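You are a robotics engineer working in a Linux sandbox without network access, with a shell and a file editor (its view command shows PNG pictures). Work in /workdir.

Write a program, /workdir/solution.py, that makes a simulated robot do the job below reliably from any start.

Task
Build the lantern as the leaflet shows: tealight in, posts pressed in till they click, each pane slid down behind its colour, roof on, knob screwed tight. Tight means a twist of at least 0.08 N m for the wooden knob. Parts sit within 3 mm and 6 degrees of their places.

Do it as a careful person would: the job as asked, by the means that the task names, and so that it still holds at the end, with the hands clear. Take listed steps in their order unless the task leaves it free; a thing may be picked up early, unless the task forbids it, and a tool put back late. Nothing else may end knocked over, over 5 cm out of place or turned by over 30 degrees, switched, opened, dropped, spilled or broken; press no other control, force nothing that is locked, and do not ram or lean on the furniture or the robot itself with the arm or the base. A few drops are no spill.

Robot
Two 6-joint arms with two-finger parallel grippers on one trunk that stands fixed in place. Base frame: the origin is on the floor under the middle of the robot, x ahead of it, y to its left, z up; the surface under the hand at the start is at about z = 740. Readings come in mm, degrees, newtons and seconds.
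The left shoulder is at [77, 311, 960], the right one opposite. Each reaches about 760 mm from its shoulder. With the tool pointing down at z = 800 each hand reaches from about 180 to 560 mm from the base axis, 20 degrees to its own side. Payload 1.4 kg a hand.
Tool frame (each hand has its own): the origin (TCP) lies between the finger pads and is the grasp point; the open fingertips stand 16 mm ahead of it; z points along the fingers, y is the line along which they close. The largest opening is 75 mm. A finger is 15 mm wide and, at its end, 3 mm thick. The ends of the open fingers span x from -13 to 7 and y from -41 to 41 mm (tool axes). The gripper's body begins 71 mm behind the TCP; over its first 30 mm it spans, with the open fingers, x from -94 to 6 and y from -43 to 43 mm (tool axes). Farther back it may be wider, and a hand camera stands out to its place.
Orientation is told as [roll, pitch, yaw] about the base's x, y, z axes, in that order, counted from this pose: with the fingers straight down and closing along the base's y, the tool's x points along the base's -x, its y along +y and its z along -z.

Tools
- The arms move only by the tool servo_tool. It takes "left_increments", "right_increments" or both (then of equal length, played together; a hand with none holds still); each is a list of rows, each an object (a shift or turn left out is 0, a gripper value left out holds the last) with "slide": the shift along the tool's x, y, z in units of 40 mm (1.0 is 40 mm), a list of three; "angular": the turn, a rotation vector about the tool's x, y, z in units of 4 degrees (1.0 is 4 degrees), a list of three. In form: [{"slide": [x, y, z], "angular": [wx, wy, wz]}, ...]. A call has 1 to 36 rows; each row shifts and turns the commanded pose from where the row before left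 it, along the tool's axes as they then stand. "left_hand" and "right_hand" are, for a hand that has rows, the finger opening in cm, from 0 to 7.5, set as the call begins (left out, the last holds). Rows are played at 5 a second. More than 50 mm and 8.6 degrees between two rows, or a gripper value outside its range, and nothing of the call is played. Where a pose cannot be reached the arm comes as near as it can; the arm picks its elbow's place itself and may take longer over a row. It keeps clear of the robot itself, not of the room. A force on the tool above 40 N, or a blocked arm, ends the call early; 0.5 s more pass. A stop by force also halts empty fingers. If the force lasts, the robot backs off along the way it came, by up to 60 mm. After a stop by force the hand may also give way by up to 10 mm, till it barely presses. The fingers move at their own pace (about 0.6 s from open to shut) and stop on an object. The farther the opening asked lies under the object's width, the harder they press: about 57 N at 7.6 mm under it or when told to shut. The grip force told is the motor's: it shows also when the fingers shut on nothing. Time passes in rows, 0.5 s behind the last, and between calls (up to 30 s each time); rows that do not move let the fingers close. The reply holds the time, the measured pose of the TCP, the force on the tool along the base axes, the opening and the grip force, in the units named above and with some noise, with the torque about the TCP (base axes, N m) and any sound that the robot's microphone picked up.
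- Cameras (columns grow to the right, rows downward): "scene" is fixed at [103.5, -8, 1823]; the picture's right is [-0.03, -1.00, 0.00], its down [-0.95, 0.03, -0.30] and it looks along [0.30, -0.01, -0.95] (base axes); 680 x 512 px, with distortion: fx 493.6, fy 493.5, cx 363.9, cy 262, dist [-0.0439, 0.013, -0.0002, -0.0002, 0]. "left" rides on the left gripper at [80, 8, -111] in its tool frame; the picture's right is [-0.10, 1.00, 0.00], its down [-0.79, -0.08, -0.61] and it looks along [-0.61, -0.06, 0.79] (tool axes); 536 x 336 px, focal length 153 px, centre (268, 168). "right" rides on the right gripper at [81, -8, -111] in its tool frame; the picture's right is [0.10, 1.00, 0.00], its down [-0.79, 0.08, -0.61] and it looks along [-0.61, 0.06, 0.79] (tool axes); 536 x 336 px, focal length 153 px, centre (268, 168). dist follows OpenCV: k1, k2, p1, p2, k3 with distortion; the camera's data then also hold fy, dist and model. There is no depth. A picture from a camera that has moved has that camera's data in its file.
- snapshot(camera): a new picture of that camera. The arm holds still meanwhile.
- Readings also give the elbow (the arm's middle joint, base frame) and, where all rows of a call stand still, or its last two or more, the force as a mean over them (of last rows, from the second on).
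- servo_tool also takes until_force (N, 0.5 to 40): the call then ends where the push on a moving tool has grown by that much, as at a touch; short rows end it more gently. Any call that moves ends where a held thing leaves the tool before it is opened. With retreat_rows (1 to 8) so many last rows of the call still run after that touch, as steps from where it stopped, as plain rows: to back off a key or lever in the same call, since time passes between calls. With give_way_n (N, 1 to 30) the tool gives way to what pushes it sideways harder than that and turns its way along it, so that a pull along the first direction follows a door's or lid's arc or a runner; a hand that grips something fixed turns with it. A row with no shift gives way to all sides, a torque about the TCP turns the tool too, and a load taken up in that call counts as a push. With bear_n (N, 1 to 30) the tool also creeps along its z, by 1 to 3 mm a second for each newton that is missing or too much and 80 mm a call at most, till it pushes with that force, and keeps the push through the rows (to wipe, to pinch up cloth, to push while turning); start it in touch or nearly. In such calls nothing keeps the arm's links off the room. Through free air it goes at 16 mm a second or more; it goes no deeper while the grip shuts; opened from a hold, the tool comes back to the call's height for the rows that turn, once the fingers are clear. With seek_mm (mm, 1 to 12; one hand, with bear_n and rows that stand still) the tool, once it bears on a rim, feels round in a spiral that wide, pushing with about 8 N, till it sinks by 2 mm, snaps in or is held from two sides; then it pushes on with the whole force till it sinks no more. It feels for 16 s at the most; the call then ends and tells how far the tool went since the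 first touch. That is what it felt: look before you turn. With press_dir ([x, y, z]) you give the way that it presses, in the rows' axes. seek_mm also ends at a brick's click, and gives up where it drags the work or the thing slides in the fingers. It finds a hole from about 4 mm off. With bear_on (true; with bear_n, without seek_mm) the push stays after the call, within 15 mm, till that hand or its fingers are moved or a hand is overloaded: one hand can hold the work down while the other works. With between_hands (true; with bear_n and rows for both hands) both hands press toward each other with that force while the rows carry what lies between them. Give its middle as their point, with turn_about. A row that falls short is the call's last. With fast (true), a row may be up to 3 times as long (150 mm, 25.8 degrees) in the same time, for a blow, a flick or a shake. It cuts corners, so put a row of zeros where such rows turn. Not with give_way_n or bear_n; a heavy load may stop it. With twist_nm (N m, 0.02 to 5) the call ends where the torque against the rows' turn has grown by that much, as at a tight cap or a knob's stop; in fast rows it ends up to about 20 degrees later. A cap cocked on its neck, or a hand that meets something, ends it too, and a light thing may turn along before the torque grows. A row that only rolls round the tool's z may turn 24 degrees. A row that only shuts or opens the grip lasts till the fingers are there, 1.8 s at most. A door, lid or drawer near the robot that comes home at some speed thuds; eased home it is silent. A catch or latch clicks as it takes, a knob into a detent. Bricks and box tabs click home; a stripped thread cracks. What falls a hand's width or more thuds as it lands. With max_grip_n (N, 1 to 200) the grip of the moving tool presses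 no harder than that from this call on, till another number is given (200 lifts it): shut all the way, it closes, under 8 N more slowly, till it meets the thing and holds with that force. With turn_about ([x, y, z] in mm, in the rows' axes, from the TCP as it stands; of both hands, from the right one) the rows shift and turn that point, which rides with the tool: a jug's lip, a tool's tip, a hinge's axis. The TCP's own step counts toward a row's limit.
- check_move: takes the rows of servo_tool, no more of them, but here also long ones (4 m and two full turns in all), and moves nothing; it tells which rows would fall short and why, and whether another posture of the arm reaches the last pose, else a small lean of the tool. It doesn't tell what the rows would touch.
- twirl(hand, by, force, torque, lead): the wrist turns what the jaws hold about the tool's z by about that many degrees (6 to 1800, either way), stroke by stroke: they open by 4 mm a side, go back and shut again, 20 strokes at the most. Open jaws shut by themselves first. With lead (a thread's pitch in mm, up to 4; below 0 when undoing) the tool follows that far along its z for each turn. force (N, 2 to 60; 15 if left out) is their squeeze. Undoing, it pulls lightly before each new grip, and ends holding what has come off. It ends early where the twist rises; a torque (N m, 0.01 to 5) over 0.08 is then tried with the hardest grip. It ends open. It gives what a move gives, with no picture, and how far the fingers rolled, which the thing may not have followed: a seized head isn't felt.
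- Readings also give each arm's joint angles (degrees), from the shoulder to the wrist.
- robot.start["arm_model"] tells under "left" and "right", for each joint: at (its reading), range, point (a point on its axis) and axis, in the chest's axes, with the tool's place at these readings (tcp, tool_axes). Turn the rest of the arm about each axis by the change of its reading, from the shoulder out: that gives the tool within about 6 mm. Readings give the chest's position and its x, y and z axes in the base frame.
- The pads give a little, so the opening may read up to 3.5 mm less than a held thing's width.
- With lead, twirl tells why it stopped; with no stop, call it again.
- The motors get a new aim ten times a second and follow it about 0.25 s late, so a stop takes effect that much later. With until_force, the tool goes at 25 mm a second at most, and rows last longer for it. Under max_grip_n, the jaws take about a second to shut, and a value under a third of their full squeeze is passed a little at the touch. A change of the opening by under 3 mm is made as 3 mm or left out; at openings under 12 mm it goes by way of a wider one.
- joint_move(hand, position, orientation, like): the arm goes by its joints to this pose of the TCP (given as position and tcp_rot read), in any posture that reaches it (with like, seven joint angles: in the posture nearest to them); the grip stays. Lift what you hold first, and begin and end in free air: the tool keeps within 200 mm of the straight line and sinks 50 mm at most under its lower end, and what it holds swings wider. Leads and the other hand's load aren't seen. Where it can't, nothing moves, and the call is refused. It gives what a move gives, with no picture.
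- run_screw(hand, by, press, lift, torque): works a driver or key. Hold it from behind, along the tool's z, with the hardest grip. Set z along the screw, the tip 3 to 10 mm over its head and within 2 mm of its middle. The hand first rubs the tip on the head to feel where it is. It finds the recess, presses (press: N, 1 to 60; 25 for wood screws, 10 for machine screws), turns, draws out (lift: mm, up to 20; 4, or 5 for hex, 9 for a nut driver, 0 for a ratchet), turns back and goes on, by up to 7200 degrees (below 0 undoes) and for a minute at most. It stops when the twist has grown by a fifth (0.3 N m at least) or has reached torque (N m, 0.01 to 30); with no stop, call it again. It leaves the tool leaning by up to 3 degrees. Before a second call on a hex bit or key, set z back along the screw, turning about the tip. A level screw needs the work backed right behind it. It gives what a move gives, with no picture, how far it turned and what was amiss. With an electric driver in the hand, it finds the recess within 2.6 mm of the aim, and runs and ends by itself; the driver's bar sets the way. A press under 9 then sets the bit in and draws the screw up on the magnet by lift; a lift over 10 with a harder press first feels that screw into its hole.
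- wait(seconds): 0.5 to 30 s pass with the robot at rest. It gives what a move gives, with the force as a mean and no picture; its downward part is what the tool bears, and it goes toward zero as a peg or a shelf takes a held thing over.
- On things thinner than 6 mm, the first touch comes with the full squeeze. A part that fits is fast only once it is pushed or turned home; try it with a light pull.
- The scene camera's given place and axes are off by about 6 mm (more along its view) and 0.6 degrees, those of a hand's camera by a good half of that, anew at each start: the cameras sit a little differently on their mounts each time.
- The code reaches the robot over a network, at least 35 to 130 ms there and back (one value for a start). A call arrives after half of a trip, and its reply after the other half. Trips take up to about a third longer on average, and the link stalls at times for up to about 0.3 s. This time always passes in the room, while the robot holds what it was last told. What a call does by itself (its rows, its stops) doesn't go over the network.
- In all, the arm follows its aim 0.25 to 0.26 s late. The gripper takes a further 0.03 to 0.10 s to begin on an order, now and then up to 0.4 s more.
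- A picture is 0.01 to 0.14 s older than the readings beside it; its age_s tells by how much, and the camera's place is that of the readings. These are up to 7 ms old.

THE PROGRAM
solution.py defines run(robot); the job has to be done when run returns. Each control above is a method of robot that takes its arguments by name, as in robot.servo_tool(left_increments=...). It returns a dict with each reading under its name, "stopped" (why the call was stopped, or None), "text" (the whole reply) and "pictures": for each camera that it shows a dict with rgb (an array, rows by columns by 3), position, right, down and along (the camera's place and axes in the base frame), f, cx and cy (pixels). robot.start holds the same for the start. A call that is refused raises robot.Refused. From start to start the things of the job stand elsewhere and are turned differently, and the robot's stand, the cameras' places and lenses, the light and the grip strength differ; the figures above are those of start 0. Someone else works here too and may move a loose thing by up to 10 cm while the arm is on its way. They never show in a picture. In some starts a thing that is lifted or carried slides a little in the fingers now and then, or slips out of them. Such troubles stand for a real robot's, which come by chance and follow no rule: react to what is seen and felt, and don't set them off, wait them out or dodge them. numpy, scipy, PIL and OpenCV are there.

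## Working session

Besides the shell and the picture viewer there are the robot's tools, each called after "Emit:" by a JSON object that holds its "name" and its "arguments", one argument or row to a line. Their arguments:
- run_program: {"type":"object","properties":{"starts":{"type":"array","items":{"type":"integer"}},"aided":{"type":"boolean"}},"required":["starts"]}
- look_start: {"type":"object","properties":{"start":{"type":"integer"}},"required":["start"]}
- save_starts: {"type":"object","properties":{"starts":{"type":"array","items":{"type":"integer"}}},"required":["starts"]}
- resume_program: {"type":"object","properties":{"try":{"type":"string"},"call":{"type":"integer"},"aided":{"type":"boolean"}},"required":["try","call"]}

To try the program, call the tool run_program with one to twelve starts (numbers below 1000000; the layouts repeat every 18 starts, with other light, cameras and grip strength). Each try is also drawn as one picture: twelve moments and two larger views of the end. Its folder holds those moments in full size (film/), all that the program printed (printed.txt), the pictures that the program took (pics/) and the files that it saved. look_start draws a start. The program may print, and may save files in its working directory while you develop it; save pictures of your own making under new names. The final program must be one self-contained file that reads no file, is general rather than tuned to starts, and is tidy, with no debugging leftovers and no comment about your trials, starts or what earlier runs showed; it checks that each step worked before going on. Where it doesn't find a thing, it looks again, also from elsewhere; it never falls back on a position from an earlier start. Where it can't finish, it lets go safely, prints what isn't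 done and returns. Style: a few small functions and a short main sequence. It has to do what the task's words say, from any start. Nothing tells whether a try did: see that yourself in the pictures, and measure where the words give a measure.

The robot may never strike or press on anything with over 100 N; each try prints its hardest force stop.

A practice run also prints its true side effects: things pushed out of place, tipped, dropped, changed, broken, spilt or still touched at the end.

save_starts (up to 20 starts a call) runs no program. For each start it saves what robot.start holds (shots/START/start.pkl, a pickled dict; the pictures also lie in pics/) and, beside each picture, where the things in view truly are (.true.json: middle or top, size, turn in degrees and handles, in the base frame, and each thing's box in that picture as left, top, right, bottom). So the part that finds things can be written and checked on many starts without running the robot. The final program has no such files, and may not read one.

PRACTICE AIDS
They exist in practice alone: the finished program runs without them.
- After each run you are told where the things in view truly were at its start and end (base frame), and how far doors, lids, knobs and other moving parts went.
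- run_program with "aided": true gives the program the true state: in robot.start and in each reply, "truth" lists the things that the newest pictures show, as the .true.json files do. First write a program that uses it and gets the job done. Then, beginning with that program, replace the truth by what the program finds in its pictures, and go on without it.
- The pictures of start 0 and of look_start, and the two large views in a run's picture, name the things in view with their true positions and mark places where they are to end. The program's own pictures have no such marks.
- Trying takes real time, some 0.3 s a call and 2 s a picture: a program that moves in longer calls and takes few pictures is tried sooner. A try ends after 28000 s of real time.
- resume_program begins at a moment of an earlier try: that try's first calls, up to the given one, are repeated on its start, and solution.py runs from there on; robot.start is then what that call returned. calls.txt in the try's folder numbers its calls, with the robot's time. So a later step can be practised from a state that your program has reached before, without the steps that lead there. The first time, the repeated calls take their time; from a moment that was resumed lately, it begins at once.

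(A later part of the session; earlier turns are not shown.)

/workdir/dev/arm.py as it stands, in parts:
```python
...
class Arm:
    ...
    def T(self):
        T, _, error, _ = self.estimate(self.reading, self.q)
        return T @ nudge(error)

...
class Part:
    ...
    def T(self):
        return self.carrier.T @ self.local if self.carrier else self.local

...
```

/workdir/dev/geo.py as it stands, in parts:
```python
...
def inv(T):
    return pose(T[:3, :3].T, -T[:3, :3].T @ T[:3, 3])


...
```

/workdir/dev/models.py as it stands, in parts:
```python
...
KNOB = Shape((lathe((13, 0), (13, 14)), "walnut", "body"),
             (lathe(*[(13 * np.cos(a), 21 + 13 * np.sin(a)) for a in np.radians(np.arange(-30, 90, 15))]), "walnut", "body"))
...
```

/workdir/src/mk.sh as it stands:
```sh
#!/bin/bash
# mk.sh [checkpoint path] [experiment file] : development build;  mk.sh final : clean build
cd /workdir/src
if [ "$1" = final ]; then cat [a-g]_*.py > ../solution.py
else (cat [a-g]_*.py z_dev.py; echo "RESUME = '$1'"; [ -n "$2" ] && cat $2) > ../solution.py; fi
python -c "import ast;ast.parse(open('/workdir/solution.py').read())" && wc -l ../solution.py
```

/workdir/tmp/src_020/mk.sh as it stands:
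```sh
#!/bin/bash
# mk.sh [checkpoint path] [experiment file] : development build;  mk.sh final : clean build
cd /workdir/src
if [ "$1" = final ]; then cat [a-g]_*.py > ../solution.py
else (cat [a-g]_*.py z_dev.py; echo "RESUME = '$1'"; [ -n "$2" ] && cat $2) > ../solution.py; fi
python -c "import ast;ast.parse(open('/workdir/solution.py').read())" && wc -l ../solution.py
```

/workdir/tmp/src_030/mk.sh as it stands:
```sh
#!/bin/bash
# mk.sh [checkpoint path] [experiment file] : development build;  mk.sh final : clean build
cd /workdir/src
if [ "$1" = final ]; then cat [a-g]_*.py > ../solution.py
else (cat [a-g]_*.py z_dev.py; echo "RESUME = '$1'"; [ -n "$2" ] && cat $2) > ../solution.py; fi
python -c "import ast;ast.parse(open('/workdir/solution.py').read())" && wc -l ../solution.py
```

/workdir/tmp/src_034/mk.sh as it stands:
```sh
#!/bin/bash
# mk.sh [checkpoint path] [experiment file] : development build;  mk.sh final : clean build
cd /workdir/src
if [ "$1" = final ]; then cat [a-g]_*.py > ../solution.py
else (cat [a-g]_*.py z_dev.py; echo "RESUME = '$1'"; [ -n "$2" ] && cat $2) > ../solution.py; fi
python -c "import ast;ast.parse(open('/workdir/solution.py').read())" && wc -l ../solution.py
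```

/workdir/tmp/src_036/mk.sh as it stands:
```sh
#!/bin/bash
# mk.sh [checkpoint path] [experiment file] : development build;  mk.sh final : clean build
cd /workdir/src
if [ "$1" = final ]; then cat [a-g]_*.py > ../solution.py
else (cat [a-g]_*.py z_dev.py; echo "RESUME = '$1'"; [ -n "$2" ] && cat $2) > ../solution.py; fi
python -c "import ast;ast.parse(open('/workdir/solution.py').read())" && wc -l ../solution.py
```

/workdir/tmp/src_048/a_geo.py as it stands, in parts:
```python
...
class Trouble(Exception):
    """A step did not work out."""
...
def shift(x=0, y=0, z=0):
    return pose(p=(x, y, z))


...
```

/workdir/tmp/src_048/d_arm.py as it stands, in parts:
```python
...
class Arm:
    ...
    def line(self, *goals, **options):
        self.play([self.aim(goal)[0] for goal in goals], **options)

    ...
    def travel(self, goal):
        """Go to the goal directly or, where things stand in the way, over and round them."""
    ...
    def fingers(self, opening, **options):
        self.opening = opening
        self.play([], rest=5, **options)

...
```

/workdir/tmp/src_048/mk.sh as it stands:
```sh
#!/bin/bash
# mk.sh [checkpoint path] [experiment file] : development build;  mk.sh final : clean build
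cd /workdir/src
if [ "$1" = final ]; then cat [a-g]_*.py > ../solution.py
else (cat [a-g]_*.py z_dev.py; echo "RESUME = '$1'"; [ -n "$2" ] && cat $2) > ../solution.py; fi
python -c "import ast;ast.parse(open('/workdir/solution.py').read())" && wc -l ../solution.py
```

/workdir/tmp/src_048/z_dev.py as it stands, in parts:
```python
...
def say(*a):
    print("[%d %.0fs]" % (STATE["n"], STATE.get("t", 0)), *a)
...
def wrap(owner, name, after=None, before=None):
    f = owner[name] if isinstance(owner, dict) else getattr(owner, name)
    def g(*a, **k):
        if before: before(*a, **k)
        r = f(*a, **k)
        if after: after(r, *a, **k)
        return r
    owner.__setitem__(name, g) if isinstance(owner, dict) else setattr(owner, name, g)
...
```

```bash
cd /workdir/src; cat > ../tmp/x_knob.py <<'E'

# lets the knob roll off the roof on purpose, to exercise the recovery
_lower, DROPS = lower, {}
def lower(arm, part, place, seat=None):
    if part.kind is KNOB and place()[2, 3] > 100 and not DROPS:
        DROPS["rng"] = rng = np.random.default_rng(int(abs(arm.robot.start["left_position"][0] * 1000 + arm.robot.start["right_position"][2] * 10)))
        a = np.radians(rng.uniform(200, 330))
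        arm.travel(shift(z=36) @ place() @ inv(part.local))
        arm.line(shift(13 * np.cos(a), 13 * np.sin(a), 5) @ place() @ inv(part.local), step=6)
        say("DROP", part.name, part.T[:3, 3])
        arm.fingers(50)
        raise Trouble("dropped on purpose")
    _lower(arm, part, place, seat)
wrap(G, "wiggle", lambda r, arm, knob, target: say("    wiggled", r, knob.T[:3, 3] - target[:3, 3], "lag %.1f" % arm.lag))
_screw = screw
def screw(arm, knob):
    say("SCREW", arm.side)
    _screw(arm, knob)
E
./mk.sh "" ../tmp/x_knob.py
```

```text
1539 ../solution.py
```

Emit:
{"name": "run_program", "arguments": {
  "starts": [55,200,203,113,114,115,116,117,118,119,120,121],
  "aided": true
}}

```text
start 55: the program ran to its end; ended at 964 s after 637 calls; force stops 0; side effects: none; picture: runs/056_start55/film.png
truly, at the start (base frame, mm): beeswax tealight middle [540.0, -383.0, 756.0], turned -108.0 degrees; red glass pane middle [442.0, -265.0, 798.0], turned -90.0 degrees; blue glass pane middle [542.0, -150.0, 798.0], turned -90.0 degrees; yellow glass pane middle [442.0, -155.0, 798.0], turned -90.0 degrees; green glass pane middle [542.0, -260.0, 798.0], turned -90.0 degrees; lantern roof middle [449.0, 230.0, 777.0], turned -82.0 degrees; grooved lantern post middle [553.0, 325.0, 807.0], turned -90.0 degrees; grooved lantern post middle [553.0, 265.0, 807.0], turned -90.0 degrees; grooved lantern post middle [553.0, 205.0, 807.0], turned -90.0 degrees; grooved lantern post middle [553.0, 145.0, 807.0], turned -90.0 degrees; wooden knob middle [496.0, 403.0, 762.0], turned 90.0 degrees; purple moon cloth middle [418.0, 605.0, 763.0], its own corners [[350.0, 643.0, 740.0], [337.0, 532.0, 741.0], [557.0, 514.0, 740.0], [476.0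, 714.0, 740.0]], 38% lying open
truly, at the end (base frame, mm): red glass pane middle [443.0, 9.0, 818.0], turned -90.0 degrees; blue glass pane middle [487.0, -35.0, 818.0], turned -179.0 degrees; green glass pane middle [486.0, 53.0, 818.0], turned -179.0 degrees; lantern roof middle [487.0, 9.0, 891.0], turned -89.0 degrees; grooved lantern post middle [442.0, 53.0, 814.0], turned -90.0 degrees; grooved lantern post middle [443.0, -35.0, 814.0], turned -90.0 degrees; grooved lantern post middle [530.0, 54.0, 814.0], turned -89.0 degrees; grooved lantern post middle [531.0, -34.0, 814.0], turned -90.0 degrees; wooden knob middle [487.0, 9.0, 927.0], turned -29.0 degrees; slate lantern base middle [487.0, 9.0, 759.0], turned -90.0 degrees; lantern board middle [486.0, 10.0, 752.0], turned -90.0 degrees; lantern leaflet middle [711.0, 23.0, 873.0], turned -91.0 degrees
  fingers l 40 -> 40.0 0.1
[631 955s]     look l 155 0.95 jump [ 0.4  0.  -0.2  0.   0.   0.1] base [0.3 0.2 0.2]
[634 957s]     look l 156 0.98 jump [ 0.1  0.2 -0.  -0.   0.  -0. ] base [0.4 0.1 0.3]
[635 957s]     look r 157 0.79 jump [ 0.   0.1  0.  -0.   0.   0. ] base [ 0.7 -0.4  0.3]
[635 957s]      at_home knob [156, 157] 0.79 () moved [ 0.2  0.8  0.4 -0.   0.   0. ] | est [  0.9   0.4 158.1] true [  2.  -1. 158.] tilt 0
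The lantern is built.
[635 957s]     swing lack 0.85 2 [ -4.9  25.  190.2]
[636 960s]     swing l [ -3.2  24.3 232.4] yaw 22 lean 38 lag [-0.5  1.1  1.5]
[637 964s]     swing l [-71.5 190.6 199.6] yaw -64 lean 55 lag [-1.5  0.5 -0.4]
[637 964s] END cpu 61 wall 1837

start 200: the program ran to its end; ended at 744 s after 608 calls; force stops 0; side effects: lantern knob on the floor; picture: runs/056_start200/film.png
truly, at the start (base frame, mm): beeswax tealight middle [510.0, -380.0, 756.0], turned -113.0 degrees; red glass pane middle [442.0, -265.0, 798.0], turned -90.0 degrees; blue glass pane middle [542.0, -150.0, 798.0], turned -90.0 degrees; yellow glass pane middle [442.0, -155.0, 798.0], turned -90.0 degrees; green glass pane middle [542.0, -260.0, 798.0], turned -90.0 degrees; lantern roof middle [434.0, 234.0, 777.0], turned -61.0 degrees; grooved lantern post middle [553.0, 325.0, 807.0], turned -90.0 degrees; grooved lantern post middle [553.0, 265.0, 807.0], turned -90.0 degrees; grooved lantern post middle [553.0, 205.0, 807.0], turned -90.0 degrees; grooved lantern post middle [553.0, 145.0, 807.0], turned -90.0 degrees; wooden knob middle [505.0, 380.0, 766.0], turned -90.0 degrees; purple moon cloth middle [418.0, 605.0, 763.0], its own corners [[350.0, 643.0, 740.0], [337.0, 532.0, 741.0], [557.0, 514.0, 740.0], [476.0, 714.0, 740.0]], 38% lying open
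truly, at the end (base frame, mm): red glass pane middle [441.0, 9.0, 818.0], turned -90.0 degrees; blue glass pane middle [486.0, -35.0, 818.0], turned -179.0 degrees; green glass pane middle [485.0, 54.0, 818.0], turned -180.0 degrees; lantern roof middle [486.0, 9.0, 891.0], turned 180.0 degrees; grooved lantern post middle [441.0, 53.0, 814.0], turned -89.0 degrees; grooved lantern post middle [442.0, -35.0, 814.0], turned -90.0 degrees; grooved lantern post middle [529.0, 54.0, 814.0], turned -90.0 degrees; grooved lantern post middle [530.0, -34.0, 814.0], turned -90.0 degrees; slate lantern base middle [485.0, 10.0, 759.0], turned -90.0 degrees; lantern board middle [485.0, 10.0, 752.0], turned -90.0 degrees; lantern leaflet middle [724.0, 57.0, 873.0], turned -92.0 degrees
63.1   76.6] [65.  54.6 53.4 61.2 30.6 18.4 59.4]
[604 734s]   plan knob 5.4 yaw 94 lean 5 -> yaw 90 lean 88 cpu 110
[605 737s]     fingers l 75 -> 74.9 0.1
[606 741s]     swing r [  54.7 -299.7   34.3] yaw 94 lean 5 lag [-1.2 -2.3 -0.9]
[607 741s]     look r 185 0.85 jump [-0.1 -0.2  0.1  0.   0.   0.1] base [-0.1 -1.1  0.2]
[607 741s]      confirm knob [185] 0.35 (0.35 0.40) moved [ 1.   0.6 -0.3  0.   0.  -0.2] | est [  56.3 -291.8  -12.6] true [ 349.  -71. -756.] tilt 90
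the knob is not where it was; trying again
Stopped, as the knob could not be fitted. Not fitted: knob.
[608 744s]     swing r [ -70.4 -190.7  198.2] yaw 65 lean 56 lag [-0.4 -0.8 -1.9]
[608 744s] END cpu 110 wall 1372

start 203: the program ran to its end; ended at 976 s after 671 calls; force stops 0; side effects: none; picture: runs/056_start203/film.png
truly, at the start (base frame, mm): beeswax tealight middle [472.0, -396.0, 755.0], turned -168.0 degrees; red glass pane middle [392.0, -265.0, 798.0], turned -90.0 degrees; blue glass pane middle [492.0, -150.0, 798.0], turned -90.0 degrees; yellow glass pane middle [392.0, -155.0, 798.0], turned -90.0 degrees; green glass pane middle [492.0, -260.0, 798.0], turned -90.0 degrees; lantern roof middle [399.0, 230.0, 777.0], turned -82.0 degrees; grooved lantern post middle [503.0, 325.0, 807.0], turned -90.0 degrees; grooved lantern post middle [503.0, 265.0, 807.0], turned -90.0 degrees; grooved lantern post middle [503.0, 205.0, 807.0], turned -90.0 degrees; grooved lantern post middle [503.0, 145.0, 807.0], turned -90.0 degrees; wooden knob middle [443.0, 341.0, 762.0], turned 157.0 degrees; purple moon cloth middle [368.0, 605.0, 763.0], its own corners [[300.0, 643.0, 740.0], [287.0, 532.0, 741.0], [507.0, 514.0, 740.0], [426.0, 714.0, 740.0]], 38% lying open
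truly, at the end (base frame, mm): red glass pane middle [393.0, 12.0, 818.0], turned -90.0 degrees; blue glass pane middle [436.0, -34.0, 818.0], turned -180.0 degrees; green glass pane middle [436.0, 55.0, 818.0], turned -180.0 degrees; lantern roof middle [436.0, 11.0, 891.0], turned 1.0 degrees; grooved lantern post middle [393.0, 55.0, 814.0], turned -90.0 degrees; grooved lantern post middle [392.0, -33.0, 814.0], turned -91.0 degrees; grooved lantern post middle [481.0, 55.0, 814.0], turned -90.0 degrees; grooved lantern post middle [480.0, -33.0, 814.0], turned 180.0 degrees; wooden knob middle [436.0, 11.0, 927.0], turned -14.0 degrees; slate lantern base middle [437.0, 11.0, 759.0], turned -90.0 degrees; lantern board middle [436.0, 10.0, 752.0], turned -90.0 degrees; lantern leaflet middle [669.0, 30.0, 873.0], turned -90.0 degrees
measured one []
[664 969s]       stroke [ -0.7   0.2 162.5] yaw 88 lean 46 lag [0. 0. 0.] M [0.04, -0.1, -0.17] 25.0
[665 970s]     fingers r 40 -> 40.0 0.0
[666 970s]     look r 167 0.81 jump [ 0.  -0.2 -0.   0.   0.  -0. ] base [0.2 1.2 0.2]
[669 973s]     look r 168 0.93 jump [ 0.1 -0.2  0.1  0.1  0.   0. ] base [0.2 1.2 0.2]
[670 973s]     look l 169 0.79 jump [-0.  -0.1  0.1  0.  -0.  -0. ] base [ 0.6  1.3 -0.3]
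[670 973s]      at_home knob [168, 169] 0.77 () moved [-0.5  1.9  0.4 -0.   0.1 -0. ] | est [  0.1   3.2 158.2] true [  1.   1. 158.] tilt 0
The lantern is built.
[671 976s]     swing r [ -69.5 -190.5  200.1] yaw 65 lean 56 lag [ 0.5 -0.4  0.1]
[671 976s] END cpu 66 wall 1844

start 113: the program ran to its end; ended at 902 s after 609 calls; force stops 0; side effects: none; picture: runs/056_start113/film.png
truly, at the start (base frame, mm): beeswax tealight middle [472.0, -396.0, 755.0], turned -168.0 degrees; red glass pane middle [392.0, -265.0, 798.0], turned -90.0 degrees; blue glass pane middle [492.0, -150.0, 798.0], turned -90.0 degrees; yellow glass pane middle [392.0, -155.0, 798.0], turned -90.0 degrees; green glass pane middle [492.0, -260.0, 798.0], turned -90.0 degrees; lantern roof middle [399.0, 230.0, 777.0], turned -82.0 degrees; grooved lantern post middle [503.0, 325.0, 807.0], turned -90.0 degrees; grooved lantern post middle [503.0, 265.0, 807.0], turned -90.0 degrees; grooved lantern post middle [503.0, 205.0, 807.0], turned -90.0 degrees; grooved lantern post middle [503.0, 145.0, 807.0], turned -90.0 degrees; wooden knob middle [443.0, 341.0, 762.0], turned 157.0 degrees; purple moon cloth middle [368.0, 605.0, 763.0], its own corners [[300.0, 643.0, 740.0], [287.0, 532.0, 741.0], [507.0, 514.0, 740.0], [426.0, 714.0, 740.0]], 38% lying open
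truly, at the end (base frame, mm): red glass pane middle [393.0, 9.0, 818.0], turned -90.0 degrees; blue glass pane middle [437.0, -35.0, 818.0], turned -180.0 degrees; lantern roof middle [436.0, 9.0, 891.0], turned 1.0 degrees; grooved lantern post middle [392.0, 53.0, 814.0], turned -90.0 degrees; grooved lantern post middle [392.0, -35.0, 814.0], turned -90.0 degrees; grooved lantern post middle [480.0, -35.0, 814.0], turned 180.0 degrees; wooden knob middle [436.0, 9.0, 927.0], turned -174.0 degrees; slate lantern base middle [436.0, 9.0, 759.0], turned -90.0 degrees; lantern board middle [436.0, 9.0, 752.0], turned -90.0 degrees; lantern leaflet middle [669.0, 30.0, 873.0], turned -90.0 degrees
gers l 40 -> 39.8 0.1
[603 895s]     look l 147 0.93 jump [ 0.1  0.  -0.1 -0.   0.   0. ] base [ 0.9 -0.2 -0.2]
[606 897s]     look l 148 0.96 jump [ 0.6  0.1  0.  -0.   0.   0. ] base [ 0.9 -0.2 -0.2]
[607 897s]     look r 149 0.79 jump [ 0.   0.1  0.1 -0.   0.   0. ] base [ 0.8 -1.2 -0.4]
[607 897s]      at_home knob [148, 149] 0.73 () moved [-0.   1.4  0.5 -0.   0.  -0. ] | est [  0.8   0.1 158.3] true [  1.  -1. 158.] tilt 0
The lantern is built.
[607 897s]     swing lack 1.01 2 [ -4.5  25.3 189.3]
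[608 899s]     swing l [ -3.8  26.3 228.6] yaw 8 lean 40 lag [ 0.8  1.  -0.8]
[609 902s]     swing l [-71.3 191.4 199.8] yaw -64 lean 55 lag [-1.3  1.5 -0.2]
[609 902s] END cpu 55 wall 1775

start 114: the program ran to its end; ended at 907 s after 692 calls; force stops 1, the hardest at 40 N; side effects: lantern knob on the floor; picture: runs/056_start114/film.png
truly, at the start (base frame, mm): beeswax tealight middle [570.0, -458.0, 747.0], turned 67.0 degrees; red glass pane middle [442.0, -265.0, 798.0], turned -90.0 degrees; blue glass pane middle [542.0, -150.0, 798.0], turned -90.0 degrees; yellow glass pane middle [442.0, -155.0, 798.0], turned -90.0 degrees; green glass pane middle [542.0, -260.0, 798.0], turned -90.0 degrees; lantern roof middle [449.0, 230.0, 777.0], turned -82.0 degrees; grooved lantern post middle [553.0, 325.0, 807.0], turned -90.0 degrees; grooved lantern post middle [553.0, 265.0, 807.0], turned -90.0 degrees; grooved lantern post middle [553.0, 205.0, 807.0], turned -90.0 degrees; grooved lantern post middle [553.0, 145.0, 807.0], turned -90.0 degrees; wooden knob middle [487.0, 395.0, 762.0], turned 161.0 degrees; purple moon cloth middle [418.0, 605.0, 763.0], its own corners [[350.0, 643.0, 740.0], [337.0, 532.0, 741.0], [557.0, 514.0, 740.0], [476.0, 714.0, 740.0]], 38% lying open
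truly, at the end (base frame, mm): red glass pane middle [442.0, 10.0, 818.0], turned -90.0 degrees; blue glass pane middle [486.0, -34.0, 818.0], turned 180.0 degrees; lantern roof middle [486.0, 10.0, 891.0], turned -90.0 degrees; grooved lantern post middle [442.0, 54.0, 814.0], turned -90.0 degrees; grooved lantern post middle [442.0, -34.0, 814.0], turned -90.0 degrees; grooved lantern post middle [530.0, 54.0, 814.0], turned -90.0 degrees; grooved lantern post middle [530.0, -34.0, 814.0], turned -90.0 degrees; slate lantern base middle [486.0, 10.0, 759.0], turned -90.0 degrees; lantern board middle [485.0, 10.0, 752.0], turned -90.0 degrees; lantern leaflet middle [716.0, 85.0, 873.0], turned -91.0 degrees
fingers l 75 -> 75.0 0.1
[688 899s]     swing lack 0.18 2 [  62.7 -187.4   40.9]
[689 902s]     swing r [  64.5 -184.2   80.5] yaw 36 lean 6 lag [ 1.8  3.1 -0.2]
[690 904s]     swing r [  69.1 -238.2   46.5] yaw 89 lean -2 lag [1.6 2.5 0.3]
[691 904s]     look r 217 0.78 jump [-1.5  1.6  1.2 -0.2  0.2 -0.2] base [-0.2 -0.1  0.1]
[691 904s]      confirm knob [217] 0.24 (0.24 0.31) moved [ 2.9 -2.2 -3.3  0.6 -0.8  0.6] | est [  70.4 -239.4   -5. ] true [ 231. -125. -756.] tilt 90
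the knob is not where it was; trying again
Stopped, as the knob could not be fitted. Not fitted: knob.
[692 907s]     swing r [ -68.  -189.6  200.6] yaw 65 lean 56 lag [1.9 0.3 0.7]
[692 907s] END cpu 145 wall 1593

start 115: the program ran to its end; ended at 1601 s after 1393 calls; force stops 3, the hardest at 48 N; side effects: lantern knob is still touched; picture: runs/056_start115/film.png
truly, at the start (base frame, mm): beeswax tealight middle [525.0, -405.0, 756.0], turned -90.0 degrees; red glass pane middle [442.0, -315.0, 798.0], turned -90.0 degrees; blue glass pane middle [542.0, -200.0, 798.0], turned -90.0 degrees; yellow glass pane middle [442.0, -205.0, 798.0], turned -90.0 degrees; green glass pane middle [542.0, -310.0, 798.0], turned -90.0 degrees; lantern roof middle [433.0, 194.0, 777.0], turned 4.0 degrees; grooved lantern post middle [553.0, 275.0, 807.0], turned -90.0 degrees; grooved lantern post middle [553.0, 215.0, 807.0], turned -90.0 degrees; grooved lantern post middle [553.0, 155.0, 807.0], turned -90.0 degrees; grooved lantern post middle [553.0, 95.0, 807.0], turned -90.0 degrees; wooden knob middle [495.0, 392.0, 753.0], turned 23.0 degrees; purple moon cloth middle [418.0, 555.0, 763.0], its own corners [[350.0, 593.0, 740.0], [337.0, 482.0, 741.0], [557.0, 464.0, 740.0], [476.0, 664.0, 740.0]], 38% lying open
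truly, at the end (base frame, mm): beeswax tealight middle [490.0, -39.0, 771.0], turned -57.0 degrees; red glass pane middle [445.0, -39.0, 818.0], turned -90.0 degrees; blue glass pane middle [489.0, -83.0, 818.0], turned 180.0 degrees; yellow glass pane middle [534.0, -40.0, 818.0], turned -90.0 degrees; green glass pane middle [371.0, -283.0, 749.0], turned -167.0 degrees; lantern roof middle [489.0, -39.0, 891.0], turned 0.0 degrees; grooved lantern post middle [446.0, 5.0, 814.0], turned -91.0 degrees; grooved lantern post middle [445.0, -83.0, 814.0], turned -90.0 degrees; grooved lantern post middle [534.0, 4.0, 814.0], turned -90.0 degrees; grooved lantern post middle [533.0, -84.0, 814.0], turned -90.0 degrees; wooden knob middle [489.0, -39.0, 930.0], turned -6.0 degrees; slate lantern base middle [489.0, -39.0, 759.0], turned -90.0 degrees; lantern board middle [488.0, -40.0, 752.0], turned -90.0 degrees; lantern leaflet middle [711.0, -51.0, 873.0], turned -92.0 degrees
[1:]], twist_nm=0.15)
    ~~~~~~~~^^^^^^^^^^^^^^^^^^^^^^^^^^^^^^^^^^^^^^^^^^^^^^^^^^^^^^^^^^^^^^^^^^^^^^^^^^^^^^^^^^^^^^^^
  File "solution.py", line 603, in line
    self.play([self.aim(goal)[0] for goal in goals], **options)
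    ~~~~~~~~~^^^^^^^^^^^^^^^^^^^^^^^^^^^^^^^^^^^^^^^^^^^^^^^^^^
  File "solution.py", line 1428, in g
    r = f(*a, **k)
  File "solution.py", line 592, in play
    reply = self.robot.servo_tool(**{self.side + "_increments": rows}, **options)
  File "solution.py", line 1412, in call
    if STATE.get("t", 0) > 1600: raise RuntimeError("too long")
                                 ^^^^^^^^^^^^^^^^^^^^^^^^^^^^^^
RuntimeError: too long

[1394 1601s] END cpu 120 wall 2884

start 116: the program ran to its end; ended at 920 s after 622 calls; force stops 0; side effects: none; picture: runs/056_start116/film.png
truly, at the start (base frame, mm): beeswax tealight middle [525.0, -355.0, 756.0], turned -90.0 degrees; red glass pane middle [442.0, -265.0, 798.0], turned -90.0 degrees; blue glass pane middle [542.0, -150.0, 798.0], turned -90.0 degrees; yellow glass pane middle [442.0, -155.0, 798.0], turned -90.0 degrees; green glass pane middle [542.0, -260.0, 798.0], turned -90.0 degrees; lantern roof middle [449.0, 230.0, 777.0], turned -82.0 degrees; grooved lantern post middle [553.0, 325.0, 807.0], turned -90.0 degrees; grooved lantern post middle [553.0, 265.0, 807.0], turned -90.0 degrees; grooved lantern post middle [553.0, 205.0, 807.0], turned -90.0 degrees; grooved lantern post middle [553.0, 145.0, 807.0], turned -90.0 degrees; wooden knob middle [505.0, 380.0, 766.0], turned -90.0 degrees; purple moon cloth middle [418.0, 605.0, 763.0], its own corners [[350.0, 643.0, 740.0], [337.0, 532.0, 741.0], [557.0, 514.0, 740.0], [476.0, 714.0, 740.0]], 38% lying open
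truly, at the end (base frame, mm): red glass pane middle [441.0, 9.0, 818.0], turned -89.0 degrees; blue glass pane middle [486.0, -34.0, 818.0], turned -180.0 degrees; lantern roof middle [486.0, 10.0, 891.0], turned -89.0 degrees; grooved lantern post middle [441.0, 53.0, 814.0], turned -89.0 degrees; grooved lantern post middle [442.0, -35.0, 814.0], turned -89.0 degrees; grooved lantern post middle [530.0, -34.0, 814.0], turned -89.0 degrees; wooden knob middle [486.0, 10.0, 927.0], turned -116.0 degrees; slate lantern base middle [486.0, 10.0, 759.0], turned -90.0 degrees; lantern board middle [486.0, 10.0, 752.0], turned -90.0 degrees; lantern leaflet middle [713.0, 17.0, 873.0], turned -91.0 degrees
   fingers l 40 -> 39.8 0.0
[616 912s]     look l 148 0.91 jump [ 0.4 -0.4 -0.5  0.1  0.   0.1] base [ 0.4 -0.1  0.1]
[619 914s]     look l 149 0.95 jump [ 0.7  0.3  0.  -0.   0.   0. ] base [ 0.4 -0.1  0.1]
[620 914s]     look r 150 0.80 jump [-0.  0.  0. -0.  0.  0.] base [ 0.2 -0.7  0.1]
[620 914s]      at_home knob [149, 150] 0.72 () moved [ 0.1  1.2  0.5 -0.1 -0.   0. ] | est [  0.3   0.5 158.3] true [  1.   0. 158.] tilt 0
The lantern is built.
[620 914s]     swing lack 0.87 2 [ -3.1  24.6 191.3]
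[621 916s]     swing l [ -3.5  25.7 230. ] yaw 5 lean 41 lag [-0.5  1.1 -1.3]
[622 920s]     swing l [-71.1 190.6 198.4] yaw -64 lean 55 lag [-1.1  0.8 -1.5]
[622 920s] END cpu 47 wall 1884

start 117: the program ran to its end; ended at 1099 s after 752 calls; force stops 0; side effects: none; picture: runs/056_start117/film.png
truly, at the start (base frame, mm): beeswax tealight middle [490.0, -386.0, 756.0], turned 2.0 degrees; red glass pane middle [392.0, -315.0, 798.0], turned -90.0 degrees; blue glass pane middle [492.0, -200.0, 798.0], turned -90.0 degrees; yellow glass pane middle [392.0, -205.0, 798.0], turned -90.0 degrees; green glass pane middle [492.0, -310.0, 798.0], turned -90.0 degrees; lantern roof middle [395.0, 191.0, 777.0], turned -127.0 degrees; grooved lantern post middle [503.0, 275.0, 807.0], turned -90.0 degrees; grooved lantern post middle [503.0, 215.0, 807.0], turned -90.0 degrees; grooved lantern post middle [503.0, 155.0, 807.0], turned -90.0 degrees; grooved lantern post middle [503.0, 95.0, 807.0], turned -90.0 degrees; wooden knob middle [452.0, 302.0, 762.0], turned -19.0 degrees; purple moon cloth middle [368.0, 555.0, 763.0], its own corners [[300.0, 593.0, 740.0], [287.0, 482.0, 741.0], [507.0, 464.0, 740.0], [426.0, 664.0, 740.0]], 38% lying open; slate lantern base middle [435.0, -40.0, 759.0], turned -90.0 degrees; lantern board middle [435.0, -40.0, 752.0], turned -90.0 degrees; lantern leaflet middle [670.0, 4.0, 873.0], turned -91.0 degrees
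truly, at the end (base frame, mm): red glass pane middle [392.0, -39.0, 818.0], turned -90.0 degrees; blue glass pane middle [436.0, -83.0, 818.0], turned -180.0 degrees; green glass pane middle [437.0, 4.0, 818.0], turned -180.0 degrees; lantern roof middle [436.0, -39.0, 891.0], turned 91.0 degrees; grooved lantern post middle [392.0, 5.0, 814.0], turned -90.0 degrees; grooved lantern post middle [392.0, -83.0, 814.0], turned -90.0 degrees; grooved lantern post middle [480.0, 5.0, 814.0], turned -90.0 degrees; grooved lantern post middle [480.0, -83.0, 814.0], turned -180.0 degrees; wooden knob middle [436.0, -39.0, 927.0], turned -18.0 degrees; slate lantern base middle [436.0, -39.0, 759.0], turned -90.0 degrees; lantern board middle [436.0, -40.0, 752.0], turned -90.0 degrees; lantern leaflet middle [670.0, 4.0, 873.0], turned -91.0 degrees
d one []
[745 1093s]       stroke [ -0.7  -0.3 161.3] yaw 72 lean 46 lag [0. 0. 0.] M [0.07, 0.08, -0.1] 24.8
[746 1094s]     fingers r 40 -> 39.9 0.1
[747 1094s]     look r 180 0.95 jump [-0.1 -0.2  0.1  0.1 -0.   0. ] base [-0.   0.9 -0.1]
[750 1097s]     look r 181 0.96 jump [ 0.1  0.   0.  -0.   0.  -0. ] base [-0.   0.9 -0.1]
[751 1097s]     look l 182 0.77 jump [-0.  -0.2  0.   0.   0.  -0. ] base [ 0.3  1.2 -0.3]
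[751 1097s]      at_home knob [181, 182] 0.79 () moved [0.5 2.2 0.9 0.  0.1 0. ] | est [  0.8   3.4 158.7] true [  1.   1. 158.] tilt 0
The lantern is built.
[752 1099s]     swing r [ -67.1 -191.1  198.3] yaw 65 lean 56 lag [ 2.9 -1.  -1.8]
[752 1099s] END cpu 93 wall 2049

start 118: the program ran to its end; ended at 768 s after 636 calls; force stops 0; side effects: none; picture: runs/056_start118/film.png
truly, at the start (base frame, mm): beeswax tealight middle [572.0, -417.0, 747.0], turned 124.0 degrees; red glass pane middle [442.0, -265.0, 798.0], turned -90.0 degrees; blue glass pane middle [542.0, -150.0, 798.0], turned -90.0 degrees; yellow glass pane middle [442.0, -155.0, 798.0], turned -90.0 degrees; green glass pane middle [542.0, -260.0, 798.0], turned -90.0 degrees; lantern roof middle [449.0, 230.0, 777.0], turned -82.0 degrees; grooved lantern post middle [553.0, 325.0, 807.0], turned -90.0 degrees; grooved lantern post middle [553.0, 265.0, 807.0], turned -90.0 degrees; grooved lantern post middle [553.0, 205.0, 807.0], turned -90.0 degrees; grooved lantern post middle [553.0, 145.0, 807.0], turned -90.0 degrees; wooden knob middle [503.0, 444.0, 753.0], turned 98.0 degrees; purple moon cloth middle [418.0, 605.0, 763.0], its own corners [[350.0, 643.0, 740.0], [337.0, 532.0, 741.0], [557.0, 514.0, 740.0], [476.0, 714.0, 740.0]], 38% lying open
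truly, at the end (base frame, mm): red glass pane middle [442.0, 9.0, 818.0], turned -90.0 degrees; blue glass pane middle [485.0, -34.0, 818.0], turned -180.0 degrees; green glass pane middle [485.0, 54.0, 818.0], turned -180.0 degrees; lantern roof middle [486.0, 10.0, 891.0], turned -90.0 degrees; grooved lantern post middle [442.0, 54.0, 814.0], turned -90.0 degrees; grooved lantern post middle [442.0, -34.0, 814.0], turned -90.0 degrees; grooved lantern post middle [530.0, 54.0, 814.0], turned -90.0 degrees; grooved lantern post middle [530.0, -34.0, 814.0], turned -180.0 degrees; wooden knob middle [621.0, -109.0, 753.0], turned 101.0 degrees; slate lantern base middle [486.0, 10.0, 759.0], turned -90.0 degrees; lantern board middle [485.0, 10.0, 752.0], turned -90.0 degrees; lantern leaflet middle [726.0, 14.0, 873.0], turned -87.0 degrees
115.5   61.2]
[632 759s]     swing lack 0.47 3 [ 111.  -115.1   57.5]
[633 762s]     swing r [  89.8 -169.9  112.2] yaw -0 lean 32 lag [-1.1 -1.6 -2.6]
[634 763s]     swing r [ 124.8 -118.7   26.6] yaw 0 lean 40 lag [-0.4 -1.4  1.3]
[635 763s]     look r 178 0.77 jump [-0.2 -0.8 -0.2 -0.  -0.   0. ] base [-0.4 -0.6  0.1]
[635 763s]    spot knob 178 True [ 146.1 -116.4  -17.8  120.6   10.3 -122. ] [38.8 46.6 23.3 32.3 22.  27.1 54.1]
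[635 763s]   plan knob inf  cpu 106
no grip takes the knob to its place; trying again
Stopped, as the knob could not be fitted. Not fitted: knob.
[636 768s]     swing r [ -68.2 -190.   200.1] yaw 65 lean 56 lag [ 1.8 -0.   0.2]
[636 768s] END cpu 107 wall 1453

start 119: the program ran to its end; ended at 1042 s after 706 calls; force stops 0; side effects: none; picture: runs/056_start119/film.png
truly, at the start (base frame, mm): beeswax tealight middle [567.0, -467.0, 747.0], turned -112.0 degrees; red glass pane middle [442.0, -265.0, 798.0], turned -90.0 degrees; blue glass pane middle [542.0, -150.0, 798.0], turned -90.0 degrees; yellow glass pane middle [442.0, -155.0, 798.0], turned -90.0 degrees; green glass pane middle [542.0, -260.0, 798.0], turned -90.0 degrees; lantern roof middle [449.0, 230.0, 777.0], turned -82.0 degrees; grooved lantern post middle [553.0, 325.0, 807.0], turned -90.0 degrees; grooved lantern post middle [553.0, 265.0, 807.0], turned -90.0 degrees; grooved lantern post middle [553.0, 205.0, 807.0], turned -90.0 degrees; grooved lantern post middle [553.0, 145.0, 807.0], turned -90.0 degrees; wooden knob middle [496.0, 343.0, 762.0], turned 116.0 degrees; purple moon cloth middle [418.0, 605.0, 763.0], its own corners [[350.0, 643.0, 740.0], [337.0, 532.0, 741.0], [557.0, 514.0, 740.0], [476.0, 714.0, 740.0]], 38% lying open
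truly, at the end (base frame, mm): red glass pane middle [442.0, 11.0, 818.0], turned -90.0 degrees; blue glass pane middle [486.0, -33.0, 818.0], turned 180.0 degrees; green glass pane middle [486.0, 54.0, 818.0], turned 180.0 degrees; lantern roof middle [486.0, 10.0, 891.0], turned 1.0 degrees; grooved lantern post middle [442.0, 54.0, 814.0], turned -90.0 degrees; grooved lantern post middle [442.0, -34.0, 814.0], turned -90.0 degrees; grooved lantern post middle [530.0, 54.0, 814.0], turned -90.0 degrees; grooved lantern post middle [530.0, -34.0, 814.0], turned 180.0 degrees; wooden knob middle [486.0, 10.0, 927.0], turned -72.0 degrees; slate lantern base middle [486.0, 10.0, 759.0], turned -90.0 degrees; lantern board middle [485.0, 10.0, 752.0], turned -90.0 degrees; lantern leaflet middle [727.0, 56.0, 873.0], turned -91.0 degrees
he measured one []
[699 1035s]       stroke [  0.4  -0.8 162.2] yaw 87 lean 46 lag [0. 0. 0.] M [0.07, -0.07, -0.03] 25.0
[700 1037s]     fingers r 40 -> 39.9 0.1
[701 1037s]     look r 182 0.78 jump [ 0. -0.  0.  0.  0. -0.] base [ 0.2  0.9 -0.1]
[704 1039s]     look r 183 0.94 jump [ 0. -0.  0. -0.  0. -0.] base [ 0.2  0.9 -0.1]
[705 1039s]     look l 184 0.82 jump [ 0. -0.  0.  0. -0.  0.] base [ 0.3  1.3 -0.3]
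[705 1039s]      at_home knob [183, 184] 0.74 () moved [-0.  -0.6 -0.1 -0.   0.1 -0. ] | est [  0.2   0.7 157.7] true [  1.   0. 158.] tilt 0
The lantern is built.
[706 1042s]     swing r [ -69.2 -191.   199.2] yaw 65 lean 56 lag [ 0.7 -1.1 -0.8]
[706 1042s] END cpu 85 wall 2002

start 120: the program ran to its end; ended at 851 s after 675 calls; force stops 0; side effects: lantern knob on the floor; picture: runs/056_start120/film.png
truly, at the start (base frame, mm): beeswax tealight middle [413.0, -453.0, 747.0], turned -86.0 degrees; red glass pane middle [442.0, -265.0, 798.0], turned -90.0 degrees; blue glass pane middle [542.0, -150.0, 798.0], turned -90.0 degrees; yellow glass pane middle [442.0, -155.0, 798.0], turned -90.0 degrees; green glass pane middle [542.0, -260.0, 798.0], turned -90.0 degrees; lantern roof middle [449.0, 230.0, 777.0], turned -82.0 degrees; grooved lantern post middle [553.0, 325.0, 807.0], turned -90.0 degrees; grooved lantern post middle [553.0, 265.0, 807.0], turned -90.0 degrees; grooved lantern post middle [553.0, 205.0, 807.0], turned -90.0 degrees; grooved lantern post middle [553.0, 145.0, 807.0], turned -90.0 degrees; wooden knob middle [493.0, 391.0, 762.0], turned 45.0 degrees; purple moon cloth middle [418.0, 605.0, 763.0], its own corners [[350.0, 643.0, 740.0], [337.0, 532.0, 741.0], [557.0, 514.0, 740.0], [476.0, 714.0, 740.0]], 38% lying open; slate lantern base middle [485.0, 10.0, 759.0], turned -90.0 degrees; lantern board middle [485.0, 10.0, 752.0], turned -90.0 degrees
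truly, at the end (base frame, mm): red glass pane middle [442.0, 10.0, 818.0], turned -90.0 degrees; blue glass pane middle [486.0, -35.0, 818.0], turned -180.0 degrees; lantern roof middle [487.0, 9.0, 891.0], turned -90.0 degrees; grooved lantern post middle [442.0, 54.0, 814.0], turned -91.0 degrees; grooved lantern post middle [442.0, -34.0, 814.0], turned -90.0 degrees; grooved lantern post middle [530.0, -34.0, 814.0], turned 180.0 degrees; slate lantern base middle [486.0, 10.0, 759.0], turned -90.0 degrees; lantern board middle [486.0, 10.0, 752.0], turned -90.0 degrees; lantern leaflet middle [719.0, 85.0, 873.0], turned -91.0 degrees
n knob inf  cpu 130
[671 829s]     swing lack 0.64 2 [  68.1 -244.8   30.6]
[672 846s]     swing r [  67.5 -244.6   67.9] yaw 29 lean 24 lag [-0.7  0.1 -2.7]
[673 847s]     swing r [  58.5 -246.4   37.6] yaw 2 lean 45 lag [-1.1  0.  -2.6]
[674 847s]     look r 206 0.82 jump [ 0.9 -1.3  0.3 -0.1  0.1  0.2] base [ 0.8  0.4 -0.5]
[674 847s]      confirm knob [206] 0.22 (0.22 0.12) moved [ 1.6  5.2 -8.  -1.   0.4 -0.2] | est [  62.  -242.5   -8.7] true [ -45. -303. -752.] tilt 0
the knob is not where it was; trying again
Stopped, as the knob could not be fitted. Not fitted: knob.
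[675 851s]     swing r [ -68.5 -188.2  197.7] yaw 65 lean 55 lag [ 1.6  1.8 -2.2]
[675 851s] END cpu 144 wall 1511

start 121: the program ran to its end; ended at 897 s after 710 calls; force stops 0; side effects: lantern knob on the floor; picture: runs/056_start121/film.png
truly, at the start (base frame, mm): beeswax tealight middle [525.0, -355.0, 756.0], turned -90.0 degrees; red glass pane middle [442.0, -265.0, 798.0], turned -90.0 degrees; blue glass pane middle [542.0, -150.0, 798.0], turned -90.0 degrees; yellow glass pane middle [442.0, -155.0, 798.0], turned -90.0 degrees; green glass pane middle [542.0, -260.0, 798.0], turned -90.0 degrees; lantern roof middle [449.0, 230.0, 777.0], turned -82.0 degrees; grooved lantern post middle [553.0, 325.0, 807.0], turned -90.0 degrees; grooved lantern post middle [553.0, 265.0, 807.0], turned -90.0 degrees; grooved lantern post middle [553.0, 205.0, 807.0], turned -90.0 degrees; grooved lantern post middle [553.0, 145.0, 807.0], turned -90.0 degrees; wooden knob middle [505.0, 380.0, 766.0], turned -90.0 degrees; purple moon cloth middle [418.0, 605.0, 763.0], its own corners [[350.0, 643.0, 740.0], [337.0, 532.0, 741.0], [557.0, 514.0, 740.0], [476.0, 714.0, 740.0]], 38% lying open; slate lantern base middle [485.0, 10.0, 759.0], turned -90.0 degrees; lantern board middle [485.0, 10.0, 752.0], turned -90.0 degrees
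truly, at the end (base frame, mm): red glass pane middle [442.0, 11.0, 818.0], turned -90.0 degrees; blue glass pane middle [485.0, -34.0, 818.0], turned -180.0 degrees; lantern roof middle [486.0, 10.0, 891.0], turned -90.0 degrees; grooved lantern post middle [442.0, 54.0, 814.0], turned -90.0 degrees; grooved lantern post middle [442.0, -34.0, 814.0], turned -90.0 degrees; grooved lantern post middle [530.0, -34.0, 814.0], turned -90.0 degrees; slate lantern base middle [486.0, 10.0, 759.0], turned -90.0 degrees; lantern board middle [485.0, 10.0, 752.0], turned -90.0 degrees; lantern leaflet middle [721.0, 62.0, 873.0], turned -91.0 degrees
 892s]     look r 213 0.83 jump [ 1.4  0.3  1.8 -0.2  0.2  0.1] base [-0.3  0.6  0.1]
[707 892s]      confirm knob [213] 0.41 (0.41 0.43) moved [ 2.7 -1.1 -3.7 -4.6  1.2 -3.5] | est [  70.6 -291.8   -1.6] true [-150.  -96. -756.] tilt 90
[709 894s]     look r 214 0.87 jump [-0.6 -0.3 -0.2  0.1 -0.  -0.1] base [-0.3  0.6  0.1]
[709 894s]      confirm knob [214] 0.36 (0.36 0.36) moved [ 0.4 -0.4 -0.1 -0.8 -1.8 -1.2] | est [  71.  -292.1   -1.7] true [-150.  -96. -756.] tilt 90
the knob is not where it was; trying again
Stopped, as the knob could not be fitted. Not fitted: knob.
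[710 897s]     swing r [ -68.7 -190.4  198.6] yaw 65 lean 56 lag [ 1.4 -0.4 -1.5]
[710 897s] END cpu 130 wall 1663
```

```bash
cd /workdir; grep -n "=====\|trying again\|!!" runs/056_start115/printed.txt | cut -c1-170 | grep -v "snap\|twist" | head -50; grep -h "wiggled" runs/056*/printed.txt
```

```text
32:[33 39s] ===== tealight 0
171:the tealight does not go into its place; trying again
284:[257 252s]    !! stopped in row 3 (right hand): the force on the tool passed its limit at 45 N (the readings are from after the stop); the commanded pose is now the m
298:[271 269s]    !! stopped in row 3 (right hand): the force on the tool passed its limit at 48 N (the readings are from after the stop); the commanded pose is now the m
317:[290 290s]    !! stopped in row 2 (right hand): the force on the tool passed its limit at 47 N (the readings are from after the stop); the commanded pose is now the m
318:the right arm met something; trying again
493:the tealight does not go into its place; trying again
655:the tealight does not go into its place; trying again
818:the tealight does not go into its place; trying again
903:[810 824s] ===== post 1
939:[848 863s] ===== post 2
974:[885 901s] ===== post 3
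1017:[926 944s] ===== post 4
1062:[965 990s] ===== red pane 7
1103:[1008 1036s] ===== blue pane 8
1150:[1050 1082s] ===== yellow pane 5
1200:[1093 1132s] ===== green pane 6
1259:[1137 1188s] ===== roof 9
1304:[1176 1232s] ===== knob 10
1331:dropped on purpose; trying again
[471 542s]     wiggled True [ 0.9 -0.7 -0.8] lag 6.6
[1321 1396s]     wiggled True [ 1.  -1.  -0.7] lag 6.2
[482 554s]     wiggled True [ 1.6  1.1 -3.4] lag 4.5
[623 750s]     wiggled True [ 1.2  2.4 -3.6] lag 5.7
[560 670s]     wiggled True [ 1.1 -0.3  0.3] lag 5.7
[531 617s]     wiggled True [-0.6  1.9 -2.6] lag 6.6
[510 598s]     wiggled True [ 2.9  1.1 -1.3] lag 7.2
```

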